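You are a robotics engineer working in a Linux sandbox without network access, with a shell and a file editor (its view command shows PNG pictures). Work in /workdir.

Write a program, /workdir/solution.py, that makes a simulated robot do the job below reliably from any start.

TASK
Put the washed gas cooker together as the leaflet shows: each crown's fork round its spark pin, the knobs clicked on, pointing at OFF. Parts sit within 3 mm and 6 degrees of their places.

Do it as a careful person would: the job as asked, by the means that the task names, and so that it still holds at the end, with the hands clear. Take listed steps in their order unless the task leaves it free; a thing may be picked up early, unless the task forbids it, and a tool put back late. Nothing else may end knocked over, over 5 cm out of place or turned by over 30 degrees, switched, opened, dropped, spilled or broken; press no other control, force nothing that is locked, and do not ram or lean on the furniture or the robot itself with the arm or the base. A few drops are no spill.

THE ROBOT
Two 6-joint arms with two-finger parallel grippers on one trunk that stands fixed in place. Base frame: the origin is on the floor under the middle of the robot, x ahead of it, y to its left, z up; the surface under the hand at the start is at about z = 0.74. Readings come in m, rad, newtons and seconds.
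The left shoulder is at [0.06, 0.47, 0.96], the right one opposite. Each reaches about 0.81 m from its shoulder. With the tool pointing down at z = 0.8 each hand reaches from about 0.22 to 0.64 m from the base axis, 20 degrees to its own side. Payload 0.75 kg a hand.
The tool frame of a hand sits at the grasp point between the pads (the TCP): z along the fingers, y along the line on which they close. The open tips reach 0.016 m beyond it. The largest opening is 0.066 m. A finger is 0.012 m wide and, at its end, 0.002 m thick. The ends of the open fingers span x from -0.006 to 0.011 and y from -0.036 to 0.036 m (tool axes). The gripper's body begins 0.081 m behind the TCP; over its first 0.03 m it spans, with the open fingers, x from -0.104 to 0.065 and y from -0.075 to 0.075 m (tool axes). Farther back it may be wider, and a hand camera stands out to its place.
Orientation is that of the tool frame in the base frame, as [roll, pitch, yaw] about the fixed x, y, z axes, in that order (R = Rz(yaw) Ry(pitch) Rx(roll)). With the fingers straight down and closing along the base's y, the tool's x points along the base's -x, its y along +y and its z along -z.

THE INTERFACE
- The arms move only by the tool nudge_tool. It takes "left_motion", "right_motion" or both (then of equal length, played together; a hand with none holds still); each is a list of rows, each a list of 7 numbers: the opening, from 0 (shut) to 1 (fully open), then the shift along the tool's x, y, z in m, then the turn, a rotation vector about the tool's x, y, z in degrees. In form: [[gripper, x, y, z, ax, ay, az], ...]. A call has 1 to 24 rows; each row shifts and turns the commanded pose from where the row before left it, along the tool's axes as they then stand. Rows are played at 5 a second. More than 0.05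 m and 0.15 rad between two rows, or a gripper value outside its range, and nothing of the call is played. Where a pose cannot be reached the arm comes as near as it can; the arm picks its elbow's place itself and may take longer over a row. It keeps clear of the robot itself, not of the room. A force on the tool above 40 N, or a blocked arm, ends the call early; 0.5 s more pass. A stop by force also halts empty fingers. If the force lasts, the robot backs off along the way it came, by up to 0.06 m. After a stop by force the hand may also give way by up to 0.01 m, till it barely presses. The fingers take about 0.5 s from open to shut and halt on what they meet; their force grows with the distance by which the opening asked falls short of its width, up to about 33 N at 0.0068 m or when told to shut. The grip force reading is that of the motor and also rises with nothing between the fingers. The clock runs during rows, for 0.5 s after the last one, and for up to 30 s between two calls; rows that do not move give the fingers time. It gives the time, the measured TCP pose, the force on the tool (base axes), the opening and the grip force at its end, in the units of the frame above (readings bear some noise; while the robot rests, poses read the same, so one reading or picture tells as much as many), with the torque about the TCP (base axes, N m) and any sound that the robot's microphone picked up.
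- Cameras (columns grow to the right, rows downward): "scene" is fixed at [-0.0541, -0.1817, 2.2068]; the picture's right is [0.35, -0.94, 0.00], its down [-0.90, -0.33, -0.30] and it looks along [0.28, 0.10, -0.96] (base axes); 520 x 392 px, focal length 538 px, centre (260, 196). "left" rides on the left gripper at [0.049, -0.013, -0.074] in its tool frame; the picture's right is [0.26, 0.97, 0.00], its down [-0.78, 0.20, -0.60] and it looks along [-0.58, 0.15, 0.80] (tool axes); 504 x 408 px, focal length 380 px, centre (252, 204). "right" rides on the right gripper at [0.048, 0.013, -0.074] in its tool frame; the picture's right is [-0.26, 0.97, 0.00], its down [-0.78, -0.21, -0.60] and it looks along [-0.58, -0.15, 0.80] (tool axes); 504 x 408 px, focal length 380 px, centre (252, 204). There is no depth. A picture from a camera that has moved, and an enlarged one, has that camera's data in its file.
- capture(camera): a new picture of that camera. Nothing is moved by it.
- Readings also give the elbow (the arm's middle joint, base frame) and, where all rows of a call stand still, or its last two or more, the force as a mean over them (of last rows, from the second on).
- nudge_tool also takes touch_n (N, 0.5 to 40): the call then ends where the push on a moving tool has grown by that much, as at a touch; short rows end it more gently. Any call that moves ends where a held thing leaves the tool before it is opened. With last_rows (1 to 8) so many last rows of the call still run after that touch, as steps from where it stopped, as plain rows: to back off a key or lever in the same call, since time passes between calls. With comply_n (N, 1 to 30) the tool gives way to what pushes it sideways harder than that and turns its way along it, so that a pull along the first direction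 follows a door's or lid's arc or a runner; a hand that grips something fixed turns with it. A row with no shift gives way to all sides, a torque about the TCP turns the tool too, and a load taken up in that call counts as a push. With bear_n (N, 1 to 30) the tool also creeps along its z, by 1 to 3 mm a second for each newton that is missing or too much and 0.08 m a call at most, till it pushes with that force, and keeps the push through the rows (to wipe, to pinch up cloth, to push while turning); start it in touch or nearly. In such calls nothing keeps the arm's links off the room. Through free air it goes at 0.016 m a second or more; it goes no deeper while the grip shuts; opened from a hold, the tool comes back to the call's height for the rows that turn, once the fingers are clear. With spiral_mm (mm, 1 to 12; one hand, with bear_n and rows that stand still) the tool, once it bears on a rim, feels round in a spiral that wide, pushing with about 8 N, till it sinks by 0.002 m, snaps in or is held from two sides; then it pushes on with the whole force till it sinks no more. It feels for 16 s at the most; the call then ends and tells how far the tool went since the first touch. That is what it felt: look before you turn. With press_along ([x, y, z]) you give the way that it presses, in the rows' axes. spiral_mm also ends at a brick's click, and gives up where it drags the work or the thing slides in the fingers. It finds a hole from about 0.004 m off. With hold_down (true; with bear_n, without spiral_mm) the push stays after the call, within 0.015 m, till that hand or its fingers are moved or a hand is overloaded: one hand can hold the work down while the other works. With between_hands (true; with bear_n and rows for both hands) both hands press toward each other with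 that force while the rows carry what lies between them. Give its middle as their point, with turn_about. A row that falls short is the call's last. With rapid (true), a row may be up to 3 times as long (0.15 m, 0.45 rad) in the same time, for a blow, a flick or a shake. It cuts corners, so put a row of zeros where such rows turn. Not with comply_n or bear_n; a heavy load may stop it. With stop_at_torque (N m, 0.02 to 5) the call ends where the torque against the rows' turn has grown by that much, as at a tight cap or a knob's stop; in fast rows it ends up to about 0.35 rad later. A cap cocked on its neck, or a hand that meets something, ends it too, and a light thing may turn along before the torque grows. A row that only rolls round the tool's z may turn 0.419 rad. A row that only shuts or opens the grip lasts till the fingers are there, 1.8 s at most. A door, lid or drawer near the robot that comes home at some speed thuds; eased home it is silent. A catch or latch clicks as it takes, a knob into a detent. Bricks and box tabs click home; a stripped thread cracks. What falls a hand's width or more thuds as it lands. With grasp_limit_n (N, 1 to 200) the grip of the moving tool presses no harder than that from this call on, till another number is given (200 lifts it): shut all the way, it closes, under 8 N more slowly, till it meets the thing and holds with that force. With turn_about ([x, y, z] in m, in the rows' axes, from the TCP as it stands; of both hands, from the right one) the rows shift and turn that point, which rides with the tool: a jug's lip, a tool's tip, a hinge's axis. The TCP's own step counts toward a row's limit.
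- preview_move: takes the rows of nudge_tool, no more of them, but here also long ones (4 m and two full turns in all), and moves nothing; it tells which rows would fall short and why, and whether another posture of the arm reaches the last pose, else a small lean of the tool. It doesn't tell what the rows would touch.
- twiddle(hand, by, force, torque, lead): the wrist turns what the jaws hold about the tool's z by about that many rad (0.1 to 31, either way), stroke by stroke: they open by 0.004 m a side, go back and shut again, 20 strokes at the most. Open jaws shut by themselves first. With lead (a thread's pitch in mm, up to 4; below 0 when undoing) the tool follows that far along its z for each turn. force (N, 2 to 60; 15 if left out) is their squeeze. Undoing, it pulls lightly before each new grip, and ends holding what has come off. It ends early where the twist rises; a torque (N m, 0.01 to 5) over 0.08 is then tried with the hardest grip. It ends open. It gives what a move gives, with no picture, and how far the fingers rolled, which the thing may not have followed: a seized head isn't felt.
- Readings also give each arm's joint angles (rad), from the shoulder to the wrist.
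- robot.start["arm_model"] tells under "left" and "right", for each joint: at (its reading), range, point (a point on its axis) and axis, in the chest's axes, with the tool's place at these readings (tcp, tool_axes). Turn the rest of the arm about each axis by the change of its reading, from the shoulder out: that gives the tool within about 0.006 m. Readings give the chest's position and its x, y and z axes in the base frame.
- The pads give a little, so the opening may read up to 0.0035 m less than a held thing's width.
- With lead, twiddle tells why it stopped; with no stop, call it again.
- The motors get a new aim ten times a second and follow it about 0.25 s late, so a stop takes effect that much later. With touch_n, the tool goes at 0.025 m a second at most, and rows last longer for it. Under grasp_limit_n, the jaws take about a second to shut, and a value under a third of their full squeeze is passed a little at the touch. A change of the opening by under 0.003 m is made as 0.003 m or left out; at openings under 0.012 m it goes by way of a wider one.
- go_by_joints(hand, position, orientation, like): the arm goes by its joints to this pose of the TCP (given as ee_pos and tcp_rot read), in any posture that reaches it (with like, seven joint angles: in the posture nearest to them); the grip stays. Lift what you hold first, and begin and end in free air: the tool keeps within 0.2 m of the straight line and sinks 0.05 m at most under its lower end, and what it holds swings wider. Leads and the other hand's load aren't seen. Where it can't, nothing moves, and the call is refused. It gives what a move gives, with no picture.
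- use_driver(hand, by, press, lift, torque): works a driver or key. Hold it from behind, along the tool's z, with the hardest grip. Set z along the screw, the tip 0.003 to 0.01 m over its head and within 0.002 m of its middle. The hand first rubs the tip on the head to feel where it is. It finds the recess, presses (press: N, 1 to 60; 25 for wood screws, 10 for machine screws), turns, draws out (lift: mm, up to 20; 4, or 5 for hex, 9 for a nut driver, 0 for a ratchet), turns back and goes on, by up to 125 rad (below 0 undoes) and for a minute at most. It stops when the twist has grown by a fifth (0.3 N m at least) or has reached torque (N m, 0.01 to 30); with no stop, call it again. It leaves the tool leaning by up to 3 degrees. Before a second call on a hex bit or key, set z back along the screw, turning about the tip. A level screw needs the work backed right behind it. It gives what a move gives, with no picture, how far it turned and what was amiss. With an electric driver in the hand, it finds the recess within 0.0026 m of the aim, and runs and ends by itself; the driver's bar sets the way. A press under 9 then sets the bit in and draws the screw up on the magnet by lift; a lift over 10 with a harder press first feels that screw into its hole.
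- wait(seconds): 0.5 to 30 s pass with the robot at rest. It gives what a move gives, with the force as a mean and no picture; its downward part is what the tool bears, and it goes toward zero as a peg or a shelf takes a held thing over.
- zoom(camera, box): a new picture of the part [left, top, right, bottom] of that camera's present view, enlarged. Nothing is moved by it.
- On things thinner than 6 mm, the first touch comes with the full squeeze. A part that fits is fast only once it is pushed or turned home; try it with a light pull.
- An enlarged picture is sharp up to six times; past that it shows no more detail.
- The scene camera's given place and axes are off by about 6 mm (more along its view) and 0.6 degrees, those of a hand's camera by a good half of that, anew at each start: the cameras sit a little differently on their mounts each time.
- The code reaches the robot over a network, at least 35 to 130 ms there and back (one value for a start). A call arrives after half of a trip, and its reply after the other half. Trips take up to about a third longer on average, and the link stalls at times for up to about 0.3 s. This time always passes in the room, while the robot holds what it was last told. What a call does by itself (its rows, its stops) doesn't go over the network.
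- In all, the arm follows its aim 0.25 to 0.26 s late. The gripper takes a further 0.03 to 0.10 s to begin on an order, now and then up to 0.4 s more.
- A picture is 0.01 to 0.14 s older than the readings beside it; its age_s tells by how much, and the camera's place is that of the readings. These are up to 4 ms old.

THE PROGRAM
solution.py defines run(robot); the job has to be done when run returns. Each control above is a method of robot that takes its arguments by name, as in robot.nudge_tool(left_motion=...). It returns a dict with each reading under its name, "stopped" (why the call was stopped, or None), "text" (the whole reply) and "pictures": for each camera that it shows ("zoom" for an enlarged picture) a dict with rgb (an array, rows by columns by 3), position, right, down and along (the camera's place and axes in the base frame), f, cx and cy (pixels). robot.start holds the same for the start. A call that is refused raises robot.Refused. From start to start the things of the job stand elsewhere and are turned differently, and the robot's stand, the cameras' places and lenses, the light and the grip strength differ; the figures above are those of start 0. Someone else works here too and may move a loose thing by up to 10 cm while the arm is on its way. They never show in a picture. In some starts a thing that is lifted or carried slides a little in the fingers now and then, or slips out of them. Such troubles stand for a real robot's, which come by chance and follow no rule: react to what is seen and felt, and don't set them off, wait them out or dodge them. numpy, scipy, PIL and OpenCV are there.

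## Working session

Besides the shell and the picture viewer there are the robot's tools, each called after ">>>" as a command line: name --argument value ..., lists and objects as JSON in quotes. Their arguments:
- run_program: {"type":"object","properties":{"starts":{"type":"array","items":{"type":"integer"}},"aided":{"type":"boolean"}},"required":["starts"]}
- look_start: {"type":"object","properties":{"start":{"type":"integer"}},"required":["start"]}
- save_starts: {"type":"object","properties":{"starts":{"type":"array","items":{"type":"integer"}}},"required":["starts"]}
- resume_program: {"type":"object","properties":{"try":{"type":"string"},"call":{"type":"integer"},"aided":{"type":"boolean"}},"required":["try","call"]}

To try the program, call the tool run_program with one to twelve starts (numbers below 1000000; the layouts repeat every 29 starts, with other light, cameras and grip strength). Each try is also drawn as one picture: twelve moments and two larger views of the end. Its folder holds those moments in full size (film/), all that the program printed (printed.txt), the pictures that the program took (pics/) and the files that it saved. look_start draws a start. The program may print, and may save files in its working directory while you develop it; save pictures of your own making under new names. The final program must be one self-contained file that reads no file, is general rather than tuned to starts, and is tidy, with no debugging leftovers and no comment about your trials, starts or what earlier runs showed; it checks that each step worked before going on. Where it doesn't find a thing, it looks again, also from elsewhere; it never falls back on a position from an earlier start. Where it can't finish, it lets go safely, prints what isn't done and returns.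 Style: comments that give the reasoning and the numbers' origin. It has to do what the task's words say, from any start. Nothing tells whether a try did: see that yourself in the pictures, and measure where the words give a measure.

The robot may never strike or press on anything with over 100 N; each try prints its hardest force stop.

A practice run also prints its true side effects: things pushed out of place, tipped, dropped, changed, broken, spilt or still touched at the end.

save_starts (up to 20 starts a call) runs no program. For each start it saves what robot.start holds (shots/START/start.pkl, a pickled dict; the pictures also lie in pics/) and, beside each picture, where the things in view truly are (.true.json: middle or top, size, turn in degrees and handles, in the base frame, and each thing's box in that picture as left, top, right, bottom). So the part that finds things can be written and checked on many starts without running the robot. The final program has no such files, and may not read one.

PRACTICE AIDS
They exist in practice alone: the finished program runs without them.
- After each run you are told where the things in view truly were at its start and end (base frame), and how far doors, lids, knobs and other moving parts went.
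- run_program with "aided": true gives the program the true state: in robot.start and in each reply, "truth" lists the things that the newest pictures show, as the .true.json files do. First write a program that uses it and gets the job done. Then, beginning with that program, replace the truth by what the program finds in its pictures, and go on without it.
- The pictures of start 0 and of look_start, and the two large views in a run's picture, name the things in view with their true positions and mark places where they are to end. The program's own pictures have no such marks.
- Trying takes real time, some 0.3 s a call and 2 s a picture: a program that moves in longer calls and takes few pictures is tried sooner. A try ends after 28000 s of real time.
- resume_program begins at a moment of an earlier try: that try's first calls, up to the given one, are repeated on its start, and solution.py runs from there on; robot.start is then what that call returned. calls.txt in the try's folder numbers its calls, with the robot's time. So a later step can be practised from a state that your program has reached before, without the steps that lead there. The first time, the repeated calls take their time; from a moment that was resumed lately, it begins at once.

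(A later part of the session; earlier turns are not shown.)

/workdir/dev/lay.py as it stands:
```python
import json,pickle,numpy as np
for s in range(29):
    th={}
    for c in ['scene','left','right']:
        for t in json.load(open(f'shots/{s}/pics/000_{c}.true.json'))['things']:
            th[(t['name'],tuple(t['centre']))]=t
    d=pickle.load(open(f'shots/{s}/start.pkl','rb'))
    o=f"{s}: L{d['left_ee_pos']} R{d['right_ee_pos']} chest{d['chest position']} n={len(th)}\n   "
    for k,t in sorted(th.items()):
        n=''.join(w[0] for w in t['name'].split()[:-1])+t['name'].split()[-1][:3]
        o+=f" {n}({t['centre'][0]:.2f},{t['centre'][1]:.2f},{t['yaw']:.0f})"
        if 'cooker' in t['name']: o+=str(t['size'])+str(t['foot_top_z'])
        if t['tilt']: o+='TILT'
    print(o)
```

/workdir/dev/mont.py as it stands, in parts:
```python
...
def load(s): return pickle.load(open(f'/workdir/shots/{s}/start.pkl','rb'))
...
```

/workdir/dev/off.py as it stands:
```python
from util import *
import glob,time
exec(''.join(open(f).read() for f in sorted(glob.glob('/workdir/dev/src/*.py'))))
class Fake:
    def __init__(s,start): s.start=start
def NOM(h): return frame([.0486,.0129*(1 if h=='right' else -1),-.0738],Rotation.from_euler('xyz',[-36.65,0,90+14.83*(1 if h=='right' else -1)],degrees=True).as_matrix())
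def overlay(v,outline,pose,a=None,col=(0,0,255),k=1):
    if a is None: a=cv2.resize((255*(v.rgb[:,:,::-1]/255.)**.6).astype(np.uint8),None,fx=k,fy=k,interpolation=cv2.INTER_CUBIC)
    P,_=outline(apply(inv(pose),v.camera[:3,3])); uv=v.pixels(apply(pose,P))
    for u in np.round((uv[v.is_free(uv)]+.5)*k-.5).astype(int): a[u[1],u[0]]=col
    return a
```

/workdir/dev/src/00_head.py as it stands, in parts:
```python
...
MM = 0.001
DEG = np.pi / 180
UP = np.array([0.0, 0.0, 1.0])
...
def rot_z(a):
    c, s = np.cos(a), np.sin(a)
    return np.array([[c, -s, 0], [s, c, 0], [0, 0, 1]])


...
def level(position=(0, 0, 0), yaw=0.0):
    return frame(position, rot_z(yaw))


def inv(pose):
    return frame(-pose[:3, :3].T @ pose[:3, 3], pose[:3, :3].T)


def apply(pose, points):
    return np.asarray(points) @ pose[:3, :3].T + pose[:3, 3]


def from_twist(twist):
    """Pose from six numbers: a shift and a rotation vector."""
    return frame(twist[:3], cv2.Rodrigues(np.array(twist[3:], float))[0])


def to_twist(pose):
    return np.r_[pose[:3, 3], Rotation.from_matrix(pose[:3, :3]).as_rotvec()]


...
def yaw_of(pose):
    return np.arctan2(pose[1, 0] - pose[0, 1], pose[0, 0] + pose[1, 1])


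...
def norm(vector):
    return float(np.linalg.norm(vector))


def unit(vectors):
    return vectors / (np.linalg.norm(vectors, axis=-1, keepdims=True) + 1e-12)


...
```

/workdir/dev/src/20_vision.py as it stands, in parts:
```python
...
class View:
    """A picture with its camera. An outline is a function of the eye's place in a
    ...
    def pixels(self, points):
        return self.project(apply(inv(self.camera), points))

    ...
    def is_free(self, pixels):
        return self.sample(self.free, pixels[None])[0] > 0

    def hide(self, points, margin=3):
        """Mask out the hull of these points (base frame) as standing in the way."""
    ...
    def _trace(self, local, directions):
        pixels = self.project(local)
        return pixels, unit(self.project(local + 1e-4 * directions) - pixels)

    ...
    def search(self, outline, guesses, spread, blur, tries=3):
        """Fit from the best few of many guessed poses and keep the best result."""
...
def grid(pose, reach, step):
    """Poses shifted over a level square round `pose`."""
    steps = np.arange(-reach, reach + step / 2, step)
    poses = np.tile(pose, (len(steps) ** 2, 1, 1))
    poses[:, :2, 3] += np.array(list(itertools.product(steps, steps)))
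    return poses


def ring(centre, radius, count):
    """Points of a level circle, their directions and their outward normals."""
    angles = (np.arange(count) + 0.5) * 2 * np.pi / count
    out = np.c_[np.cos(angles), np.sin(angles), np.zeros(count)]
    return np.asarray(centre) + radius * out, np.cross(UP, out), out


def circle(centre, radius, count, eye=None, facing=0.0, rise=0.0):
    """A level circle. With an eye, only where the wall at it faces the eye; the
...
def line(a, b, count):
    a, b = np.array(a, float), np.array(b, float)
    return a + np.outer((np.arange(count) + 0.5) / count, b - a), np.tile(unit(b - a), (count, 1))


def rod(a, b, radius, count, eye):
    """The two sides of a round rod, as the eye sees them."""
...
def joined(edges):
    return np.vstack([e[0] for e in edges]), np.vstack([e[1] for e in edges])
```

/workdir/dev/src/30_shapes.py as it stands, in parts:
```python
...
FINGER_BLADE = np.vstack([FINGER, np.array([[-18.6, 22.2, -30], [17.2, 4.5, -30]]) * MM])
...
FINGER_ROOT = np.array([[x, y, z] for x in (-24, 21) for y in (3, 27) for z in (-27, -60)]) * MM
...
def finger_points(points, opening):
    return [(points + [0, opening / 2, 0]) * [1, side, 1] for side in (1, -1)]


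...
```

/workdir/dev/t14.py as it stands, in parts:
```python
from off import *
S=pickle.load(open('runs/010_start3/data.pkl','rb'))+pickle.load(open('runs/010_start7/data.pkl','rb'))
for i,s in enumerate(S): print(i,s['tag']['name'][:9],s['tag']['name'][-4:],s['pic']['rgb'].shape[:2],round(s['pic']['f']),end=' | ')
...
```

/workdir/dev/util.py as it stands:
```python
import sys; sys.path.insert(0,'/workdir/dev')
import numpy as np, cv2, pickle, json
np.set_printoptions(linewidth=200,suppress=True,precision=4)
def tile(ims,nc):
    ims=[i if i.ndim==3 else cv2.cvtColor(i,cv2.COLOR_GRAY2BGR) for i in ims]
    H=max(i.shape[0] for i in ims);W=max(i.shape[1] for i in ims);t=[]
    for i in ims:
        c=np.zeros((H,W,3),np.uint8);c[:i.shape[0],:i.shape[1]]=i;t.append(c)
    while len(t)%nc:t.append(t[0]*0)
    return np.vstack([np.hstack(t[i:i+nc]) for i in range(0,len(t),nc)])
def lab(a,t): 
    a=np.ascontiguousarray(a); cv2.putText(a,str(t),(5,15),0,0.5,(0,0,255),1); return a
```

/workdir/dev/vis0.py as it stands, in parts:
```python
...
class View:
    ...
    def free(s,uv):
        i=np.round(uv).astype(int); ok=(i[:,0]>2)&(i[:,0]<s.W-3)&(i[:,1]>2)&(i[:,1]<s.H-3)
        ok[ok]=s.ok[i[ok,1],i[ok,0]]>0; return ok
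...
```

View /workdir/dev/a.png

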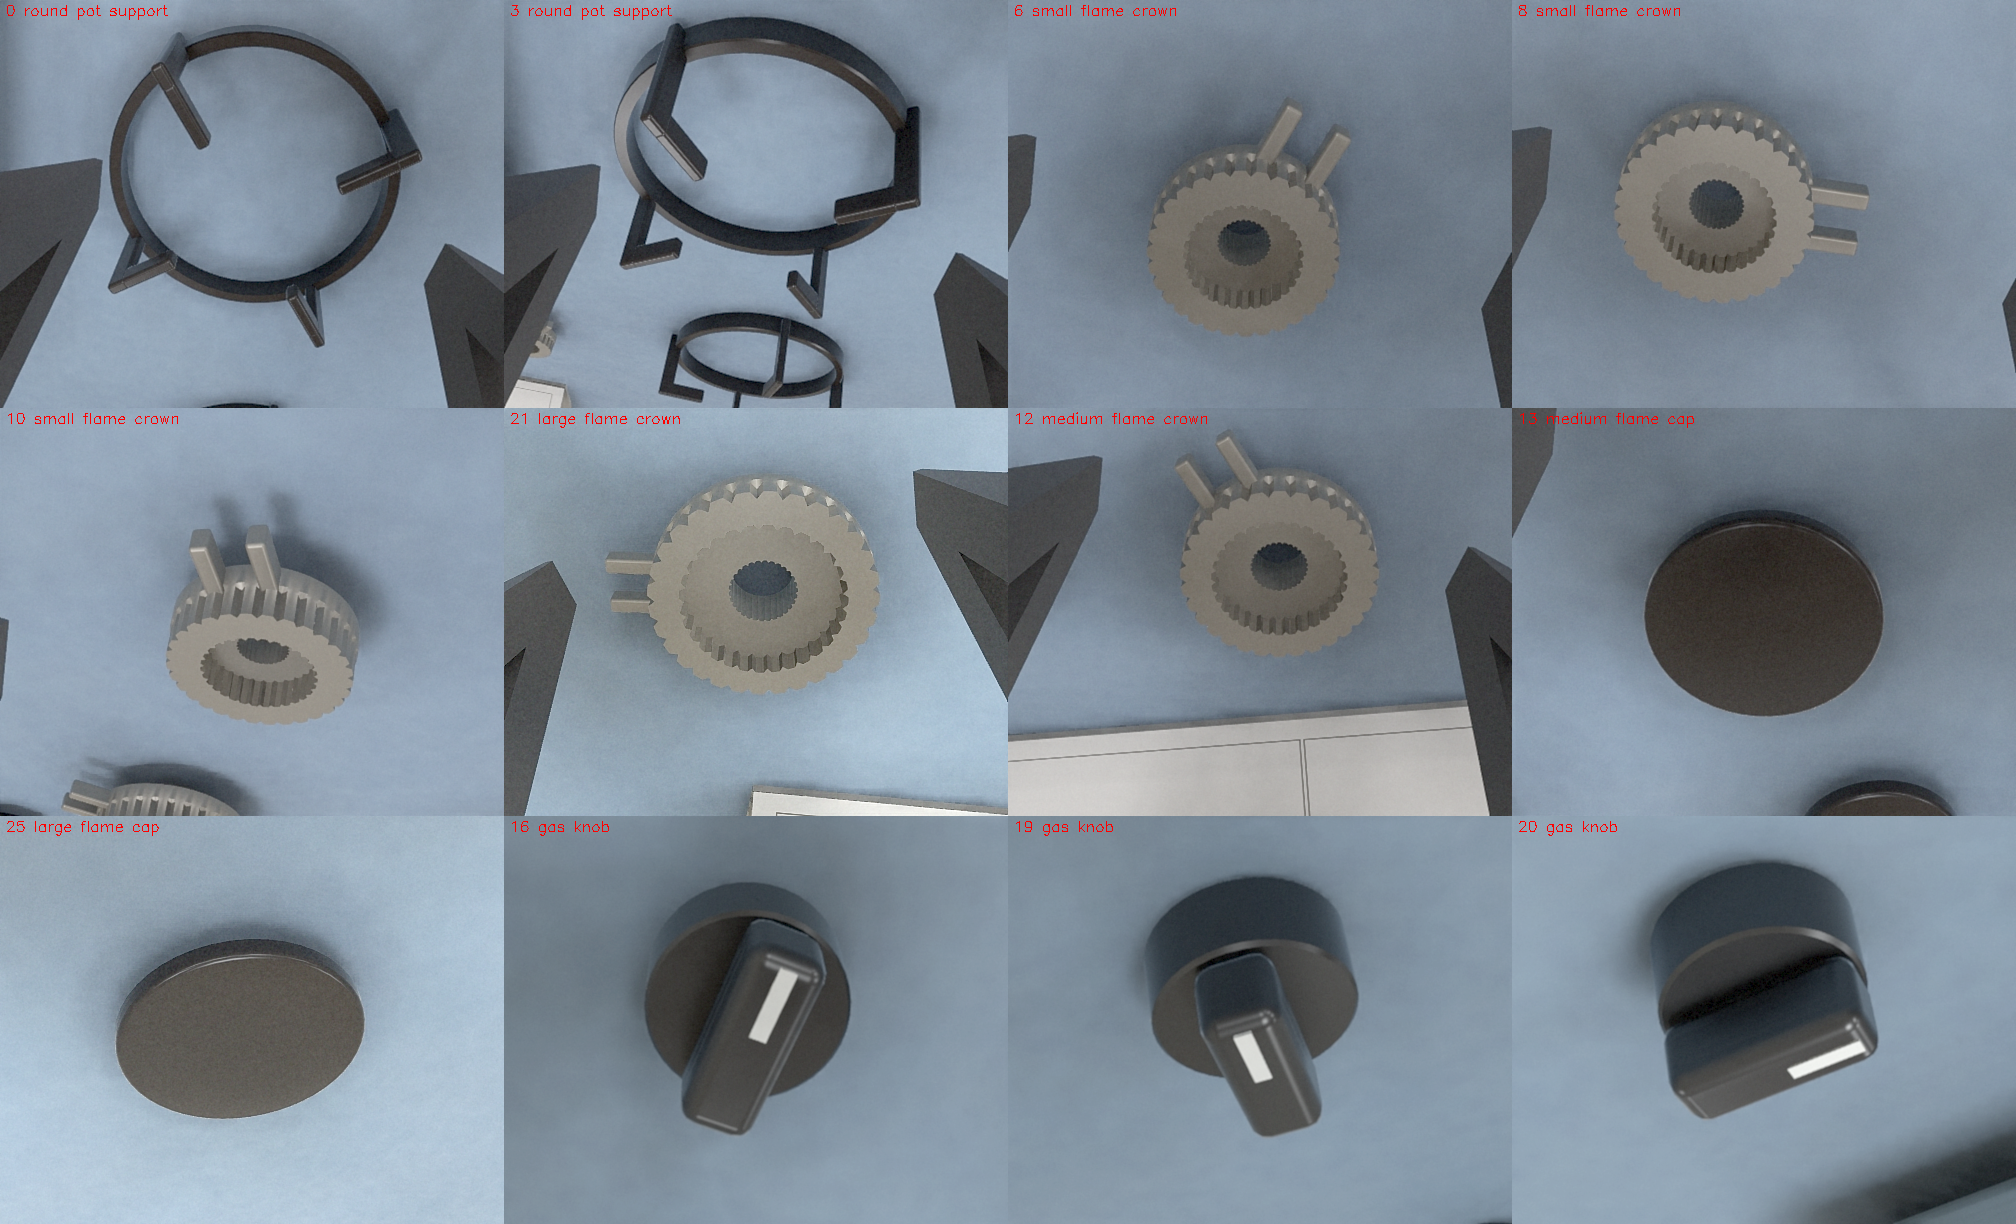

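```bash
cd /workdir; cat > dev/src/25_solids.py <<'E'
# ---------------------------------------------------------------- solids

def rim(points, along, a, b, bevel, eye, crease):
    """What shows of a rounded edge between faces with the normals `a` and `b`: its
    silhouette, and with `crease` also the edge itself where both faces are in view."""
    toward = unit(eye - points)
    fa, fb = (a * toward).sum(1, keepdims=True), (b * toward).sum(1, keepdims=True)
    keep = ((fa * fb < 0) | (crease & (fa > 0.15) & (fb > 0.15)))[:, 0]
    return (points + bevel * (unit(abs(fb) * a + abs(fa) * b) - a - b))[keep], along[keep]


class Drum:
    """An upright round solid, hollow if it has a bore. Sizes are given in mm."""

    def __init__(self, radius, low, high, bore=0.0, bevel=0.0, crease=False, count=72):
        self.radius, self.low, self.high, self.bore, self.bevel = np.array([radius, low, high, bore, bevel]) * MM
        self.crease, self.count = crease, count

    def contains(self, points):
        r, z = np.hypot(points[..., 0], points[..., 1]), points[..., 2]
        return (r < self.radius) & (r >= self.bore) & (z > self.low) & (z < self.high)

    def edges(self, eye):
        found = []
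        for radius, side in ((self.radius, 1), (self.bore, -1))[:1 + (self.bore > 0)]:
            for height, face in ((self.high, UP), (self.low, -UP)):
                points, along, out = ring(height * UP, radius, self.count)
                found.append(rim(points, along, side * out, face, self.bevel, eye, self.crease))
        if np.hypot(*eye[:2]) > 2 * self.radius:
            found += rod((self.low + self.bevel) * UP, (self.high - self.bevel) * UP, self.radius, 4, eye)
        return found

    def hulls(self):
        """Convex pieces; a thin ring is cut up, so that its opening stays free."""
        points = np.stack([ring(z * UP, r, 24)[0] for z in (self.low, self.high) for r in (self.bore, self.radius)], 1)
        if self.bore < 0.8 * self.radius:
            return [points.reshape(-1, 3)]
        return list(np.concatenate([points, np.roll(points, 1, 0)], 1))


class Block:
    """A box between two corners (mm), turned by `yaw` about the thing's axis."""

    def __init__(self, low, high, bevel=0.0, yaw=0.0, step=2.0):
        self.bounds, self.bevel, self.axes = np.array([low, high]) * MM, bevel * MM, rot_z(yaw)
        lines = []
        for k, i, j in ((0, 1, 2), (1, 2, 0), (2, 0, 1)):
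            for si, sj in itertools.product((0, 1), repeat=2):
                ends = self.bounds.copy()
                ends[:, i], ends[:, j] = self.bounds[si, i], self.bounds[sj, j]
                ends[:, k] += self.bevel, -self.bevel
                points, along = line(*ends, int(round((high[k] - low[k]) / step, 1)) or 1)
                faces = (2 * si - 1) * np.eye(3)[i], (2 * sj - 1) * np.eye(3)[j]
                lines.append(np.stack(np.broadcast_arrays(points, along, *faces)))
        self.lines = np.concatenate(lines, 1) @ self.axes.T

    def contains(self, points):
        local = points @ self.axes
        return ((local > self.bounds[0]) & (local < self.bounds[1])).all(-1)

    def edges(self, eye):
        return [rim(*self.lines, self.bevel, eye, False)]

    def hulls(self):
        return [np.array(list(itertools.product(*self.bounds.T))) @ self.axes.T]


def solid_outline(solids, blockers=()):
    """The outline of some solids, less what they or the `blockers` hide."""
    def outline(eye):
        points, along = joined([edge for solid in solids for edge in solid.edges(eye)])
        rays = points[:, None] + np.geomspace(3 * MM, 70 * MM, 24)[:, None] * unit(eye - points)[:, None]
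        hidden = np.any([solid.contains(rays).any(1) for solid in (*solids, *blockers)], 0)
        return points[~hidden], along[~hidden]
    return outline


E
cat > dev/geo.py <<'E'
from off import *
from scipy.optimize import least_squares
S=pickle.load(open('runs/010_start3/data.pkl','rb'))+pickle.load(open('runs/010_start7/data.pkl','rb'))
kind=sys.argv[1]
SZ={'small':0,'medium':1,'large':2}
def model(p,name):
    if kind=='crown':
        k=SZ[name.split()[0]]; R=21+4*k
        return [Drum(R+p['dR'],p['floor'],21,R-p['wall'],crease=True),Drum(R,p['low'],p['floor'],p['hole%d'%k],crease=True)]+[Block((R-1,s*p['fy']-p['fw']/2,p['f0']),(R+p['fl'],s*p['fy']+p['fw']/2,p['f1']),p['fb'],step=1.0) for s in(1,-1)]
    if kind=='cap':
        k=SZ[name.split()[0]]; return [Drum(21.5+4*k+p['dR'],p['low'],p['high'],0,p['b'])]
    if kind=='knob':
        return [Drum(p['R'],0,p['h'],0,p['b']),Block((-p['L'],-p['W'],p['h']),(p['L'],p['W'],p['H']),p['rb'],step=1.3),Block((p['m0'],-p['mw'],p['H']-.01),(p['m1'],p['mw'],p['H']+p['mh']),step=1.0)]
    if kind=='support':
        return [Drum(p['R'],0,p['h'],p['r'],p['b'])]+[x for k in range(4) for x in(Block((p['p0'],-p['w'],p['pz']),(p['p1'],p['w'],p['H']),p['bb'],k*np.pi/2+np.pi/4,step=3.7),Block((p['a0'],-p['w'],p['az']),(p['p1'],p['w'],p['H']),p['bb'],k*np.pi/2+np.pi/4,step=3.7))]
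P0={'crown':dict(dR=-.3,floor=14,wall=8,low=9,hole0=6,hole1=7,hole2=8.5,fy=5.5,fw=3,f0=9,f1=15,fl=11,fb=.5),
 'cap':dict(dR=0,low=5,high=11,b=1),'knob':dict(R=16,h=12,b=1,L=15,W=5.5,H=26,rb=2,m0=2,m1=13,mw=1.5,mh=.2),
 'support':dict(R=59.5,r=55,h=9,b=.6,p0=58,p1=64,w=2,pz=1,H=46,bb=.8,a0=32,az=38)}[kind]
for a in sys.argv[2:]:
    k,v=a.split('='); P0[k]=float(v)
D=[]
for s in S:
    t=s['tag']
    if not t['name'].endswith(kind): continue
    v=View(s['pic']); v.camera=s['mount']
    for sh in(FINGER_BLADE,FINGER_ROOT):
        for q in finger_points(sh,s['width']): v.hide(q)
    v.camera=s['camera']; out=solid_outline(model(P0,t['name']))
    base=level([*s['P'][:2],s['table']],(t['yaw']+90)*DEG+s['dyaw'])
    best=None
    for dy in ({'knob':[0,90,180,270],'support':[0,45]}.get(kind,[0])):
        f=v.search(out,grid(base@level(yaw=dy*DEG),12*MM,1*MM),[5*MM]*3+[1*DEG,1*DEG,5*DEG],3.0)
        if best is None or f.hits>best.hits: best=f;bd=dy
    print(t['name'],bd,round(best.share,2),(to_twist(inv(base@level(yaw=bd*DEG))@best.pose)*[1e3,1e3,1e3,57.3,57.3,57.3]).round(1))
    D.append([v,t['name'],best.pose,base,s])
keys=list(P0); p=np.array([P0[k] for k in keys],float); pin=p.copy()
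def pts(p,d): return solid_outline(model(dict(zip(keys,p)),d[1]))(apply(inv(d[2]),d[0].camera[:3,3]))
for it,reach in enumerate([10,10,8,8,6,6,4,4,3,3]):
    n=len(p); H=np.zeros((n+6*len(D),)*2); g=np.zeros(len(H))
    for i,d in enumerate(D):
        v=d[0]; P,T=pts(p,d); seen=inv(v.camera)@d[2]; loc=apply(seen,P); px,al=v._trace(loc,T@seen[:3,:3].T); k=v.is_free(px); P,loc,px,al=P[k],loc[k],px[k],al[k]
        ac,off,w=v.edges(px,al,reach); w=w/(1+(off/(.3*reach))**2)
        pull=np.c_[ac,-(ac*loc[:,:2]).sum(1)/loc[:,2]]*v.f/loc[:,2:]@seen[:3,:3]; J=np.zeros((len(P),len(H))); J[:,n+6*i:n+6*i+6]=np.c_[pull,np.cross(P,pull)]
        for j in range(n):
            Q,_=pts(p+1e-3*np.eye(n)[j],d); dd=np.linalg.norm(P[:,None]-Q[None],axis=2); m=dd.argmin(1); dP=(Q[m]-P)*(dd.min(1)<5e-6)[:,None]/1e-3; J[:,j]=(dP*pull).sum(1)
        H+=J.T@(J*w[:,None]); g+=J.T@(w*off)
        W=1/np.array([5*MM,5*MM,.6*MM,.25*DEG,.25*DEG,5*DEG])**2*4; e=to_twist(inv(level(d[3][:3,3],yaw_of(d[2])))@d[2]); e[2]-=zoff.get(round(d[4]['table'],5),0) if it else 0
        sl=slice(n+6*i,n+6*i+6); H[sl,sl]+=np.diag(W); g[sl]-=W*e
    H[:n,:n]+=np.eye(n)/1.5**2; g[:n]-=(p-pin)/1.5**2
    st=np.linalg.solve(H,g); p=p+st[:n]
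    for i,d in enumerate(D): d[2]=d[2]@from_twist(st[n+6*i:n+6*i+6])
    zoff={tb:np.mean([d[2][2,3]-d[3][2,3] for d in D if round(d[4]['table'],5)==tb]) for tb in {round(d[4]['table'],5) for d in D}}
print(dict(zip(keys,p.round(2).tolist()))); print(np.sqrt(np.diag(np.linalg.inv(H)))[:n].round(2),zoff)
for d in D: print((to_twist(inv(level(d[3][:3,3],yaw_of(d[2])))@d[2])*[1e3,1e3,1e3,57.3,57.3,57.3])[:5].round(1),end=' ')
ims=[]
for d in D[:8]:
    a=overlay(d[0],solid_outline(model(dict(zip(keys,p)),d[1])),d[2]); P,_=pts(p,d)
    for u in d[0].pixels(apply(d[2],P)): cv2.circle(a,(int(u[0]*16),int(u[1]*16)),16,(0,0,255),-1,8,4)
    ims.append(a)
cv2.imwrite('dev/g_%s.png'%kind,tile(ims[:4],4))
E
(python dev/geo.py crown; python dev/geo.py cap) > dev/o1.txt 2>&1 & (python dev/geo.py knob; python dev/geo.py support) > dev/o2.txt 2>&1; wait; cat dev/o1.txt dev/o2.txt; python -c "
import cv2,numpy as np
cv2.imwrite('dev/a.png',np.vstack([cv2.imread('dev/g_%s.png'%k) for k in('crown','cap','knob','support')]))"
```

```text
small flame crown 0 0.4 [-9.4 -0.7 -2.9  0.4 -0.4 -0.7]
small flame crown 0 0.44 [-9.  -2.1 -2.7 -0.3 -0.6 -1.2]
small flame crown 0 0.42 [-10.3  -0.9  -3.1   0.1  -0.3  -0.5]
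small flame crown 0 0.49 [-9.9 -0.  -3.5  0.2 -0.5 -0.9]
small flame crown 0 0.53 [-10.3   0.2  -2.7   0.1  -0.3  -1.1]
small flame crown 0 0.53 [-11.1  -2.3  -2.1  -0.   -0.2  -0.5]
medium flame crown 0 0.24 [ 3.1 -7.4 -9.7  2.3  1.1 -1.9]
large flame crown 0 0.42 [-1.3 -6.9 -3.3  0.2 -0.1  0.7]
small flame crown 0 0.41 [-10.1   2.9  -1.6   0.5   0.   -0.3]
small flame crown 0 0.46 [-9.2  3.  -1.3  0.2 -0.3  0.1]
small flame crown 0 0.44 [-9.9  1.7 -1.3  0.1  0.3  0.2]
{'dR': -0.45, 'floor': 14.07, 'wall': 8.2, 'low': 8.8, 'hole0': 5.79, 'hole1': 6.8, 'hole2': 8.77, 'fy': 5.72, 'fw': 2.83, 'f0': 9.75, 'f1': 13.9, 'fl': 10.36, 'fb': -1.53}
[0.02 0.03 0.01 0.05 0.01 0.06 0.04 0.02 0.09 0.1  0.13 0.07 0.21] {np.float64(0.74078): np.float64(-0.002771698953952763), np.float64(0.74335): np.float64(-0.0014595552902575415)}
[-9.4 -0.9 -2.5  0.   0. ] [-9.2 -2.2 -2.5  0.   0. ] [-10.4  -0.7  -2.4  -0.1  -0. ] [-9.8 -0.1 -3.2  0.1 -0.2] [-10.2  -0.1  -2.5   0.   -0.1] [-11.3  -2.5  -2.1  -0.    0. ] [ 6.4 -8.7 -4.1 -0.1 -0.1] [-1.4 -7.1 -2.7  0.  -0. ] [-10.2   2.8  -1.1  -0.1  -0.1] [-9.3  3.  -1.2 -0.1  0. ] [-9.9  1.7 -0.8  0.1 -0.1] medium flame cap 0 0.86 [ 2.7 -0.4 -3.6 -0.1  0.3  0. ]
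medium flame cap 0 0.87 [ 2.5  0.  -3.4  0.2  0.1 -0. ]
medium flame cap 0 0.9 [ 3.7 -0.4 -4.   0.   0.4 -0. ]
large flame cap 0 0.87 [-7.2  2.4 -5.7  0.1  0.2  0. ]
large flame cap 0 0.88 [-6.5  2.4 -5.4  0.   0.4  0. ]
large flame cap 0 0.88 [-7.3  2.  -5.9  1.3  1.   0. ]
large flame cap 0 0.93 [-8.3 -2.4 -3.2 -0.4  0.7 -0. ]
large flame cap 0 0.66 [-2.  -3.2 -6.2  2.4  0.7 -0. ]
{'dR': -0.81, 'low': 4.31, 'high': 10.77, 'b': 1.58}
[0.13 0.69 0.63 0.36] {np.float64(0.74078): np.float64(0.0014621056322271138), np.float64(0.74335): np.float64(-0.0010721716409955785)}
[-0.5 -0.1  1.5 -0.   0. ] [ 1.4  2.4  1.6 -0.   0. ] [ 1.9 -2.7  1.3 -0.   0. ] [-6.4  4.2 -1.1 -0.   0. ] [-4.3  2.4 -0.8 -0.   0.1] [-8.5  3.  -1.5  0.1  0.1] [-5.   0.3  0.4 -0.2  0.2] [-4.3  0.6 -2.4  0.2  0.1] gas knob 0 0.66 [ 0.6  1.9  0.1  0.1  1.5 -1.6]
gas knob 0 0.57 [ 0.5  0.2  0.5  0.8  1.3 -0.1]
gas knob 0 0.55 [-0.8  2.8  0.  -0.7 -0.6 -0.1]
gas knob 0 0.68 [ 0.1  0.7 -0.3  0.5  2.1  0.7]
gas knob 0 0.52 [ 0.1  0.2 -2.9  1.3 -0.  -2.7]
gas knob 0 0.63 [-4.1  2.9 -1.7 -0.7 -0.3  0.2]
gas knob 0 0.7 [-2.3  2.8 -1.1 -0.5  1.8  0.1]
gas knob 180 0.61 [ 4.6 -1.7 -3.7 -1.5 -0.1  0.4]
gas knob 0 0.6 [-1.3 -1.4 -1.4  0.1  0.  -0.7]
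gas knob 0 0.59 [-1.4  2.  -1.3 -2.  -2.7  1.4]
{'R': 15.66, 'h': 12.19, 'b': 0.15, 'L': 15.12, 'W': 5.75, 'H': 25.24, 'rb': 2.65, 'm0': 2.3, 'm1': 13.34, 'mw': 1.23, 'mh': 0.53}
[0.02 0.09 0.09 0.03 0.02 0.05 0.09 0.04 0.04 0.02 0.06] {np.float64(0.74078): np.float64(0.0002792490668175329), np.float64(0.74335): np.float64(-0.0004905954350499675)}
[1.  2.  0.6 0.2 0. ] [ 0.8 -0.   0.8  0.1  0. ] [-1.   3.2  0.5  0.1 -0.1] [ 0.8  0.6 -0.   0.1 -0.1] [ 0.8  2.2 -0.4  0.  -0.1] [-4.2  3.5 -0.8  0.1  0. ] [-1.8  3.  -0.6 -0.1  0.1] [ 5.4 -1.5 -1.3 -0.  -0.1] [-0.7  0.3  0.6 -0.   0.1] [-2.6  2.8 -0.4 -0.1  0. ] round pot support 0 0.53 [-1.6  4.2 -2.5 -0.3 -0.   0. ]
round pot support 0 0.52 [-1.8  4.9 -1.8  1.2 -1.   0.1]
round pot support 0 0.52 [-1.2  4.9 -2.5 -0.4 -0.  -0.1]
round pot support 0 0.58 [-1.5  5.  -3.7 -0.   0.1  0.1]
round pot support 0 0.6 [-0.7  5.  -2.7 -0.  -0.3 -0.2]
round pot support 0 0.68 [-1.7  7.2 -1.6  0.2  0.2  0.1]
round pot support 0 0.57 [ 1.9  4.1 -3.4 -0.1  0.   0.4]
round pot support 0 0.5 [ 2.   4.  -3.2 -0.2 -0.   0.6]
round pot support 0 0.57 [ 1.6  3.5 -3.2 -0.3 -0.2  0.3]
round pot support 0 0.6 [ 0.8  4.1 -4.3  0.   0.1  0.4]
round pot support 0 0.53 [-2.   4.9 -3.   0.   0.8  0.4]
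round pot support 0 0.56 [ 1.6  0.2 -1.8 -0.9 -0.1  0.7]
{'R': 59.06, 'r': 54.29, 'h': 10.71, 'b': -0.37, 'p0': 54.99, 'p1': 63.23, 'w': 2.23, 'pz': 1.54, 'H': 44.79, 'bb': 0.93, 'a0': 34.14, 'az': 36.39}
[0.05 0.06 0.27 0.26 0.06 0.06 0.03 0.2  0.12 0.11 0.06 0.13] {np.float64(0.74078): np.float64(0.00022438254859162102), np.float64(0.74335): np.float64(-0.00021987863483883632)}
[-1.5  3.2  0.4 -0.1  0. ] [-3.2  3.6  0.2 -0.1  0. ] [-0.2  4.9  0.3 -0.2  0.1] [-1.1  2.7 -0.6 -0.3 -0. ] [-1.8  3.1 -0.  -0.1 -0.1] [-0.   5.7  1.   0.1  0. ] [ 2.4  5.1 -0.3 -0.1  0. ] [ 3.   3.8 -0.2 -0.1  0.1] [ 0.8  4.3  0.1 -0.1 -0.1] [ 1.8  5.7 -1.5  0.  -0.1] [ 0.2  5.3 -0.3  0.1  0.4] [ 1.3  2.3  0.9 -0.5 -0. ] 
```

View /workdir/dev/a.png

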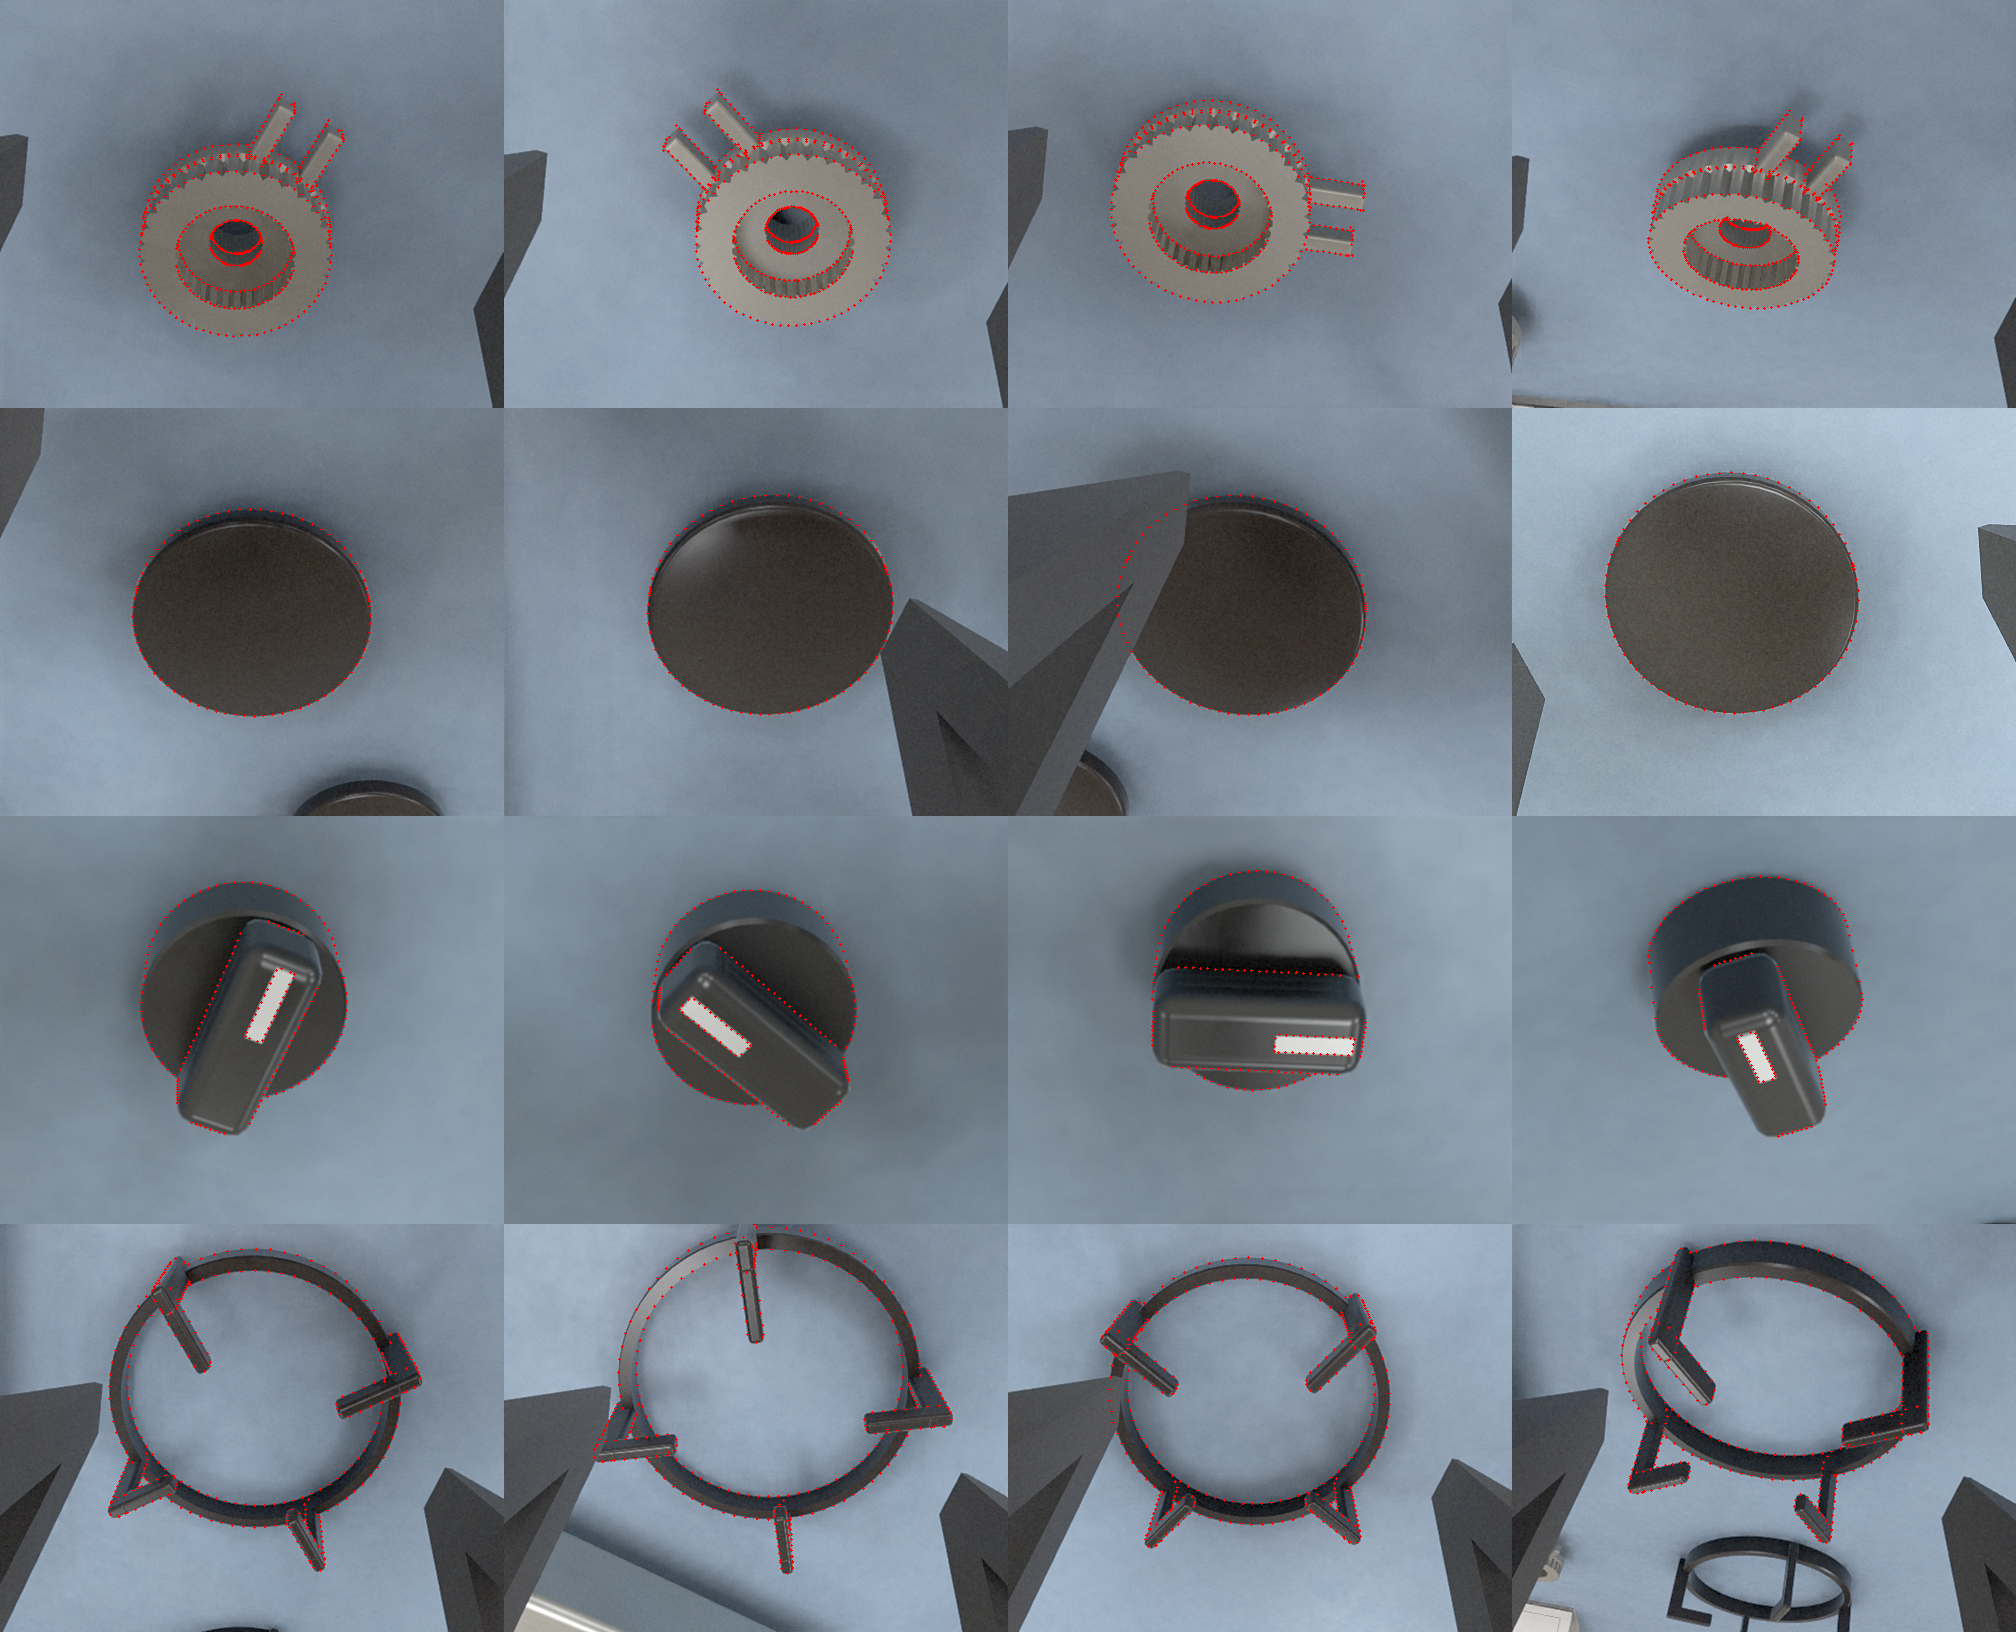

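```bash
cd /workdir; cut -c1-260 runs/005_start0/printed.txt | head -0; for r in 006_start3 007_start0 008_start0; do echo == $r; cut -c1-250 runs/$r/printed.txt | head -14; done; python dev/lay.py | sed -n 2p | grep -o "tgcoo[^ ]*.*\]\[[^]]*\]"
```

```text
== 006_start3
0 3:5 6:5 9:7 12:12 15:14 18:17 15:17 12:17 9:15 6:8 3:5 0:3 -3:3 -6:-2 -9:-4 -12:-7 -15:-7 -18:-11 -15:-11 -12:-11 -9:-11 -6:-9 -3:-6 0:-4 [-4. -7. -2.  2. -1. -4.]
1 6:-4 12:1 18:5 24:8 30:17 36:26 30:26 24:26 18:26 12:26 6:26 0:24 -6:22 -12:17 -18:10 -24:5 -30:0 -36:-14 -30:-14 -24:-14 -18:-14 -12:-14 -6:-14 0:-14 [  1. -14.   1.   5.  -3.  -9.]
2 6:1 12:3 18:8 24:17 30:26 36:27 30:27 24:27 18:24 12:15 6:13 0:12 -6:-1 -12:-6 -18:-8 -24:-15 -30:-18 -36:-23 -30:-25 -24:-25 -18:-25 -12:-23 -6:-13 0:-11 [  1.  -9. -11.   5.   1.  -6.]
3 4:5 8:7 12:9 16:10 20:26 24:26 20:26 16:24 12:24 8:16 4:14 0:3 -4:3 -8:0 -12:-2 -16:-2 -20:-12 -24:-12 -20:-12 -16:-12 -12:-12 -8:-5 -4:-3 0:2 [ 0. -6.  1.  2. -1. -4.]
4 5:-1 10:7 15:9 20:16 25:16 30:23 25:25 20:25 15:13 10:13 5:13 0:-1 -5:-1 -10:-6 -15:-10 -20:-12 -25:-19 -30:-26 -25:-27 -20:-26 -15:-26 -10:-22 -5:-8 0:-6 [ 3. -4.  1.  3. -6.  0.]
5 4:1 8:1 12:10 16:10 20:17 24:17 20:17 16:17 12:10 8:10 4:5 0:5 -4:-2 -8:-7 -12:-7 -16:-14 -20:-20 -24:-21 -20:-23 -16:-18 -12:-18 -8:-16 -4:-13 0:-9 [ 3. -4. -1.  2.  1. -9.]
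0 3:5 6:8 9:12 12:13 15:15 18:22 15:22 12:20 9:17 6:15 3:10 0:5 -3:3 -6:-0 -9:-2 -12:-6 -15:-6 -18:-9 -15:-9 -12:-9 -9:-7 -6:-4 -3:-0 0:1 [ 1. -0. -0. -3.  4. -0.]
1 6:-0 12:2 18:4 24:14 30:25 36:25 30:27 24:27 18:27 12:27 6:27 0:27 -6:27 -12:21 -18:13 -24:9 -30:6 -36:-1 -30:-1 -24:-1 -18:-1 -12:-1 -6:-1 0:-1 [ 3. -1. -3. -3.  4.  2.]
2 6:-3 12:-0 18:9 24:18 30:21 36:23 30:23 24:20 18:9 12:9 6:4 0:-3 -6:-8 -12:-14 -18:-21 -24:-26 -30:-33 -36:-38 -30:-38 -24:-34 -18:-31 -12:-31 -6:-24 0:-21 [  5.   2. -21.  -3.   6.   2.]
3 4:-3 8:-3 12:4 16:6 20:13 24:20 20:20 16:20 12:11 8:11 4:11 0:0 -4:0 -8:-7 -12:-7 -16:-15 -20:-15 -24:-24 -20:-26 -16:-19 -12:-19 -8:-14 -4:-12 0:-7 [ 3.  6. -7. -7.  2.  4.]
4 5:6 10:7 15:21 20:20 25:23 30:23 25:27 20:27 15:20 10:14 5:14 0:13 -5:11 -10:-1 -15:-8 -20:-8 -25:-13 -30:-15 -25:-15 -20:-15 -15:-13 -10:-12 -5:-8 0:-5 [ 5.  6. -3. -5. -5. -0.]
5 4:-0 8:2 12:7 16:11 20:16 24:18 20:18 16:18 12:13 8:13 4:6 0:6 -4:-0 -8:-5 -12:-5 -16:-10 -20:-17 -24:-22 -20:-22 -16:-15 -12:-15 -8:-8 -4:-8 0:-1 [ 3.  6. -3. -1.  2. -1.]
1 0.0661 0.0
0.7 0.0461 0.1
== 007_start0
== 008_start0
0 0.57 0.5703 [-2.3  0.4  3.4] [0.873 0.783 0.89  0.    1.469 0.   ] [0.876 0.78  0.883 0.002 1.48  0.005] None time: 5.2|left_ee_pos: [0.0854, 0.2463, 1.078]|left_tcp_rot: [3.131, -0.002, 1.7
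0 0.58 0.5804 [-0.7  1.2  4. ] [ 0.873  0.839  0.785  0.     1.518 -0.   ] [0.874 0.838 0.777 0.002 1.522 0.003] None time: 6.4|left_ee_pos: [0.0853, 0.2465, 1.0779]|left_tcp_rot: [3.131, -0.002, 1.
0 0.59 0.5902 [-0.9  1.2  3.4] [0.873 0.907 0.657 0.    1.578 0.   ] [0.874 0.906 0.649 0.002 1.581 0.003] None time: 7.6|left_ee_pos: [0.0853, 0.2467, 1.0778]|left_tcp_rot: [3.131, -0.002, 1.
0 0.595 0.5946 [-1.2  0.8  2.9] [0.873 0.948 0.578 0.    1.616 0.   ] [0.874 0.941 0.583 0.002 1.613 0.003] None time: 8.8|left_ee_pos: [0.0853, 0.2468, 1.0777]|left_tcp_rot: [3.131, -0.004, 1.
0 0.6 0.6014 [-0.1  2.1  3.4] [ 0.873  0.999  0.478  0.     1.664 -0.   ] [0.874 1.018 0.433 0.002 1.688 0.003] None time: 10.0|left_ee_pos: [0.085, 0.247, 1.0777]|left_tcp_rot: [3.131, -0.004, 1.7
0 0.603 0.6045 [-0.2  1.6 -3.9] [ 0.873  1.042  0.395  0.     1.705 -0.   ] [0.874 1.087 0.318 0.002 1.744 0.003] None time: 11.2|left_ee_pos: [0.085, 0.2471, 1.0777]|left_tcp_rot: [3.131, -0.004, 1.
0 0.605 0.6056 [-0.4  1.4  3.1] [0.873 1.085 0.309 0.    1.748 0.   ] [0.874 1.103 0.262 0.002 1.772 0.003] None time: 12.4|left_ee_pos: [0.085, 0.2472, 1.0776]|left_tcp_rot: [3.131, -0.004, 1.
[0.3592, -0.1173, 0.9213]
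35 0.57 0.5727 [ 1.4 -0.3  2.3] [ 0.873  0.848  0.89   0.     0.793 -0.   ] [ 0.869  0.859  0.86   0.009  0.822 -0.009] None time: 17.0|left_ee_pos: [0.0849, 0.2477, 1.0777]|left_tcp_rot: [3.131, -0.004, 1
35 0.58 0.582 [1.8 0.5 3. ] [ 0.873  0.903  0.785 -0.     0.843  0.   ] [ 0.869  0.913  0.757  0.009  0.862 -0.009] None time: 18.2|left_ee_pos: [0.0849, 0.2478, 1.0777]|left_tcp_rot: [3.131, -0.004, 1
35 0.59 0.5906 [ 1.  -0.4  3.6] [ 0.873  0.969  0.657  0.     0.904 -0.   ] [ 0.869  0.972  0.641  0.007  0.918 -0.007] None time: 19.4|left_ee_pos: [0.0848, 0.2479, 1.0777]|left_tcp_rot: [3.131, -0.004, 1
35 0.595 0.5955 [ 0.8 -0.6  2.7] [ 0.873  1.01   0.578  0.     0.943 -0.   ] [ 0.869  1.016  0.56   0.007  0.958 -0.005] None time: 20.6|left_ee_pos: [0.0848, 0.2479, 1.0777]|left_tcp_rot: [3.131, -0.004, 1
35 0.6 0.6017 [2.7 1.5 8.2] [0.873 1.061 0.478 0.    0.992 0.   ] [ 0.869  1.077  0.424  0.007  1.016 -0.005] None time: 21.8|left_ee_pos: [0.0848, 0.248, 1.0778]|left_tcp_rot: [3.131, -0.004, 1.
35 0.603 0.6045 [ 0.9 -0.  -7.3] [ 0.873  1.103  0.395  0.     1.033 -0.   ] [ 0.871  1.15   0.323  0.005  1.072 -0.003] None time: 23.0|left_ee_pos: [0.0848, 0.2481, 1.0778]|left_tcp_rot: [3.131, -0.004, 1
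tgcoo(0.36,0.00,-90)[0.5, 0.236, 0.083][0.74, 0.823]
```

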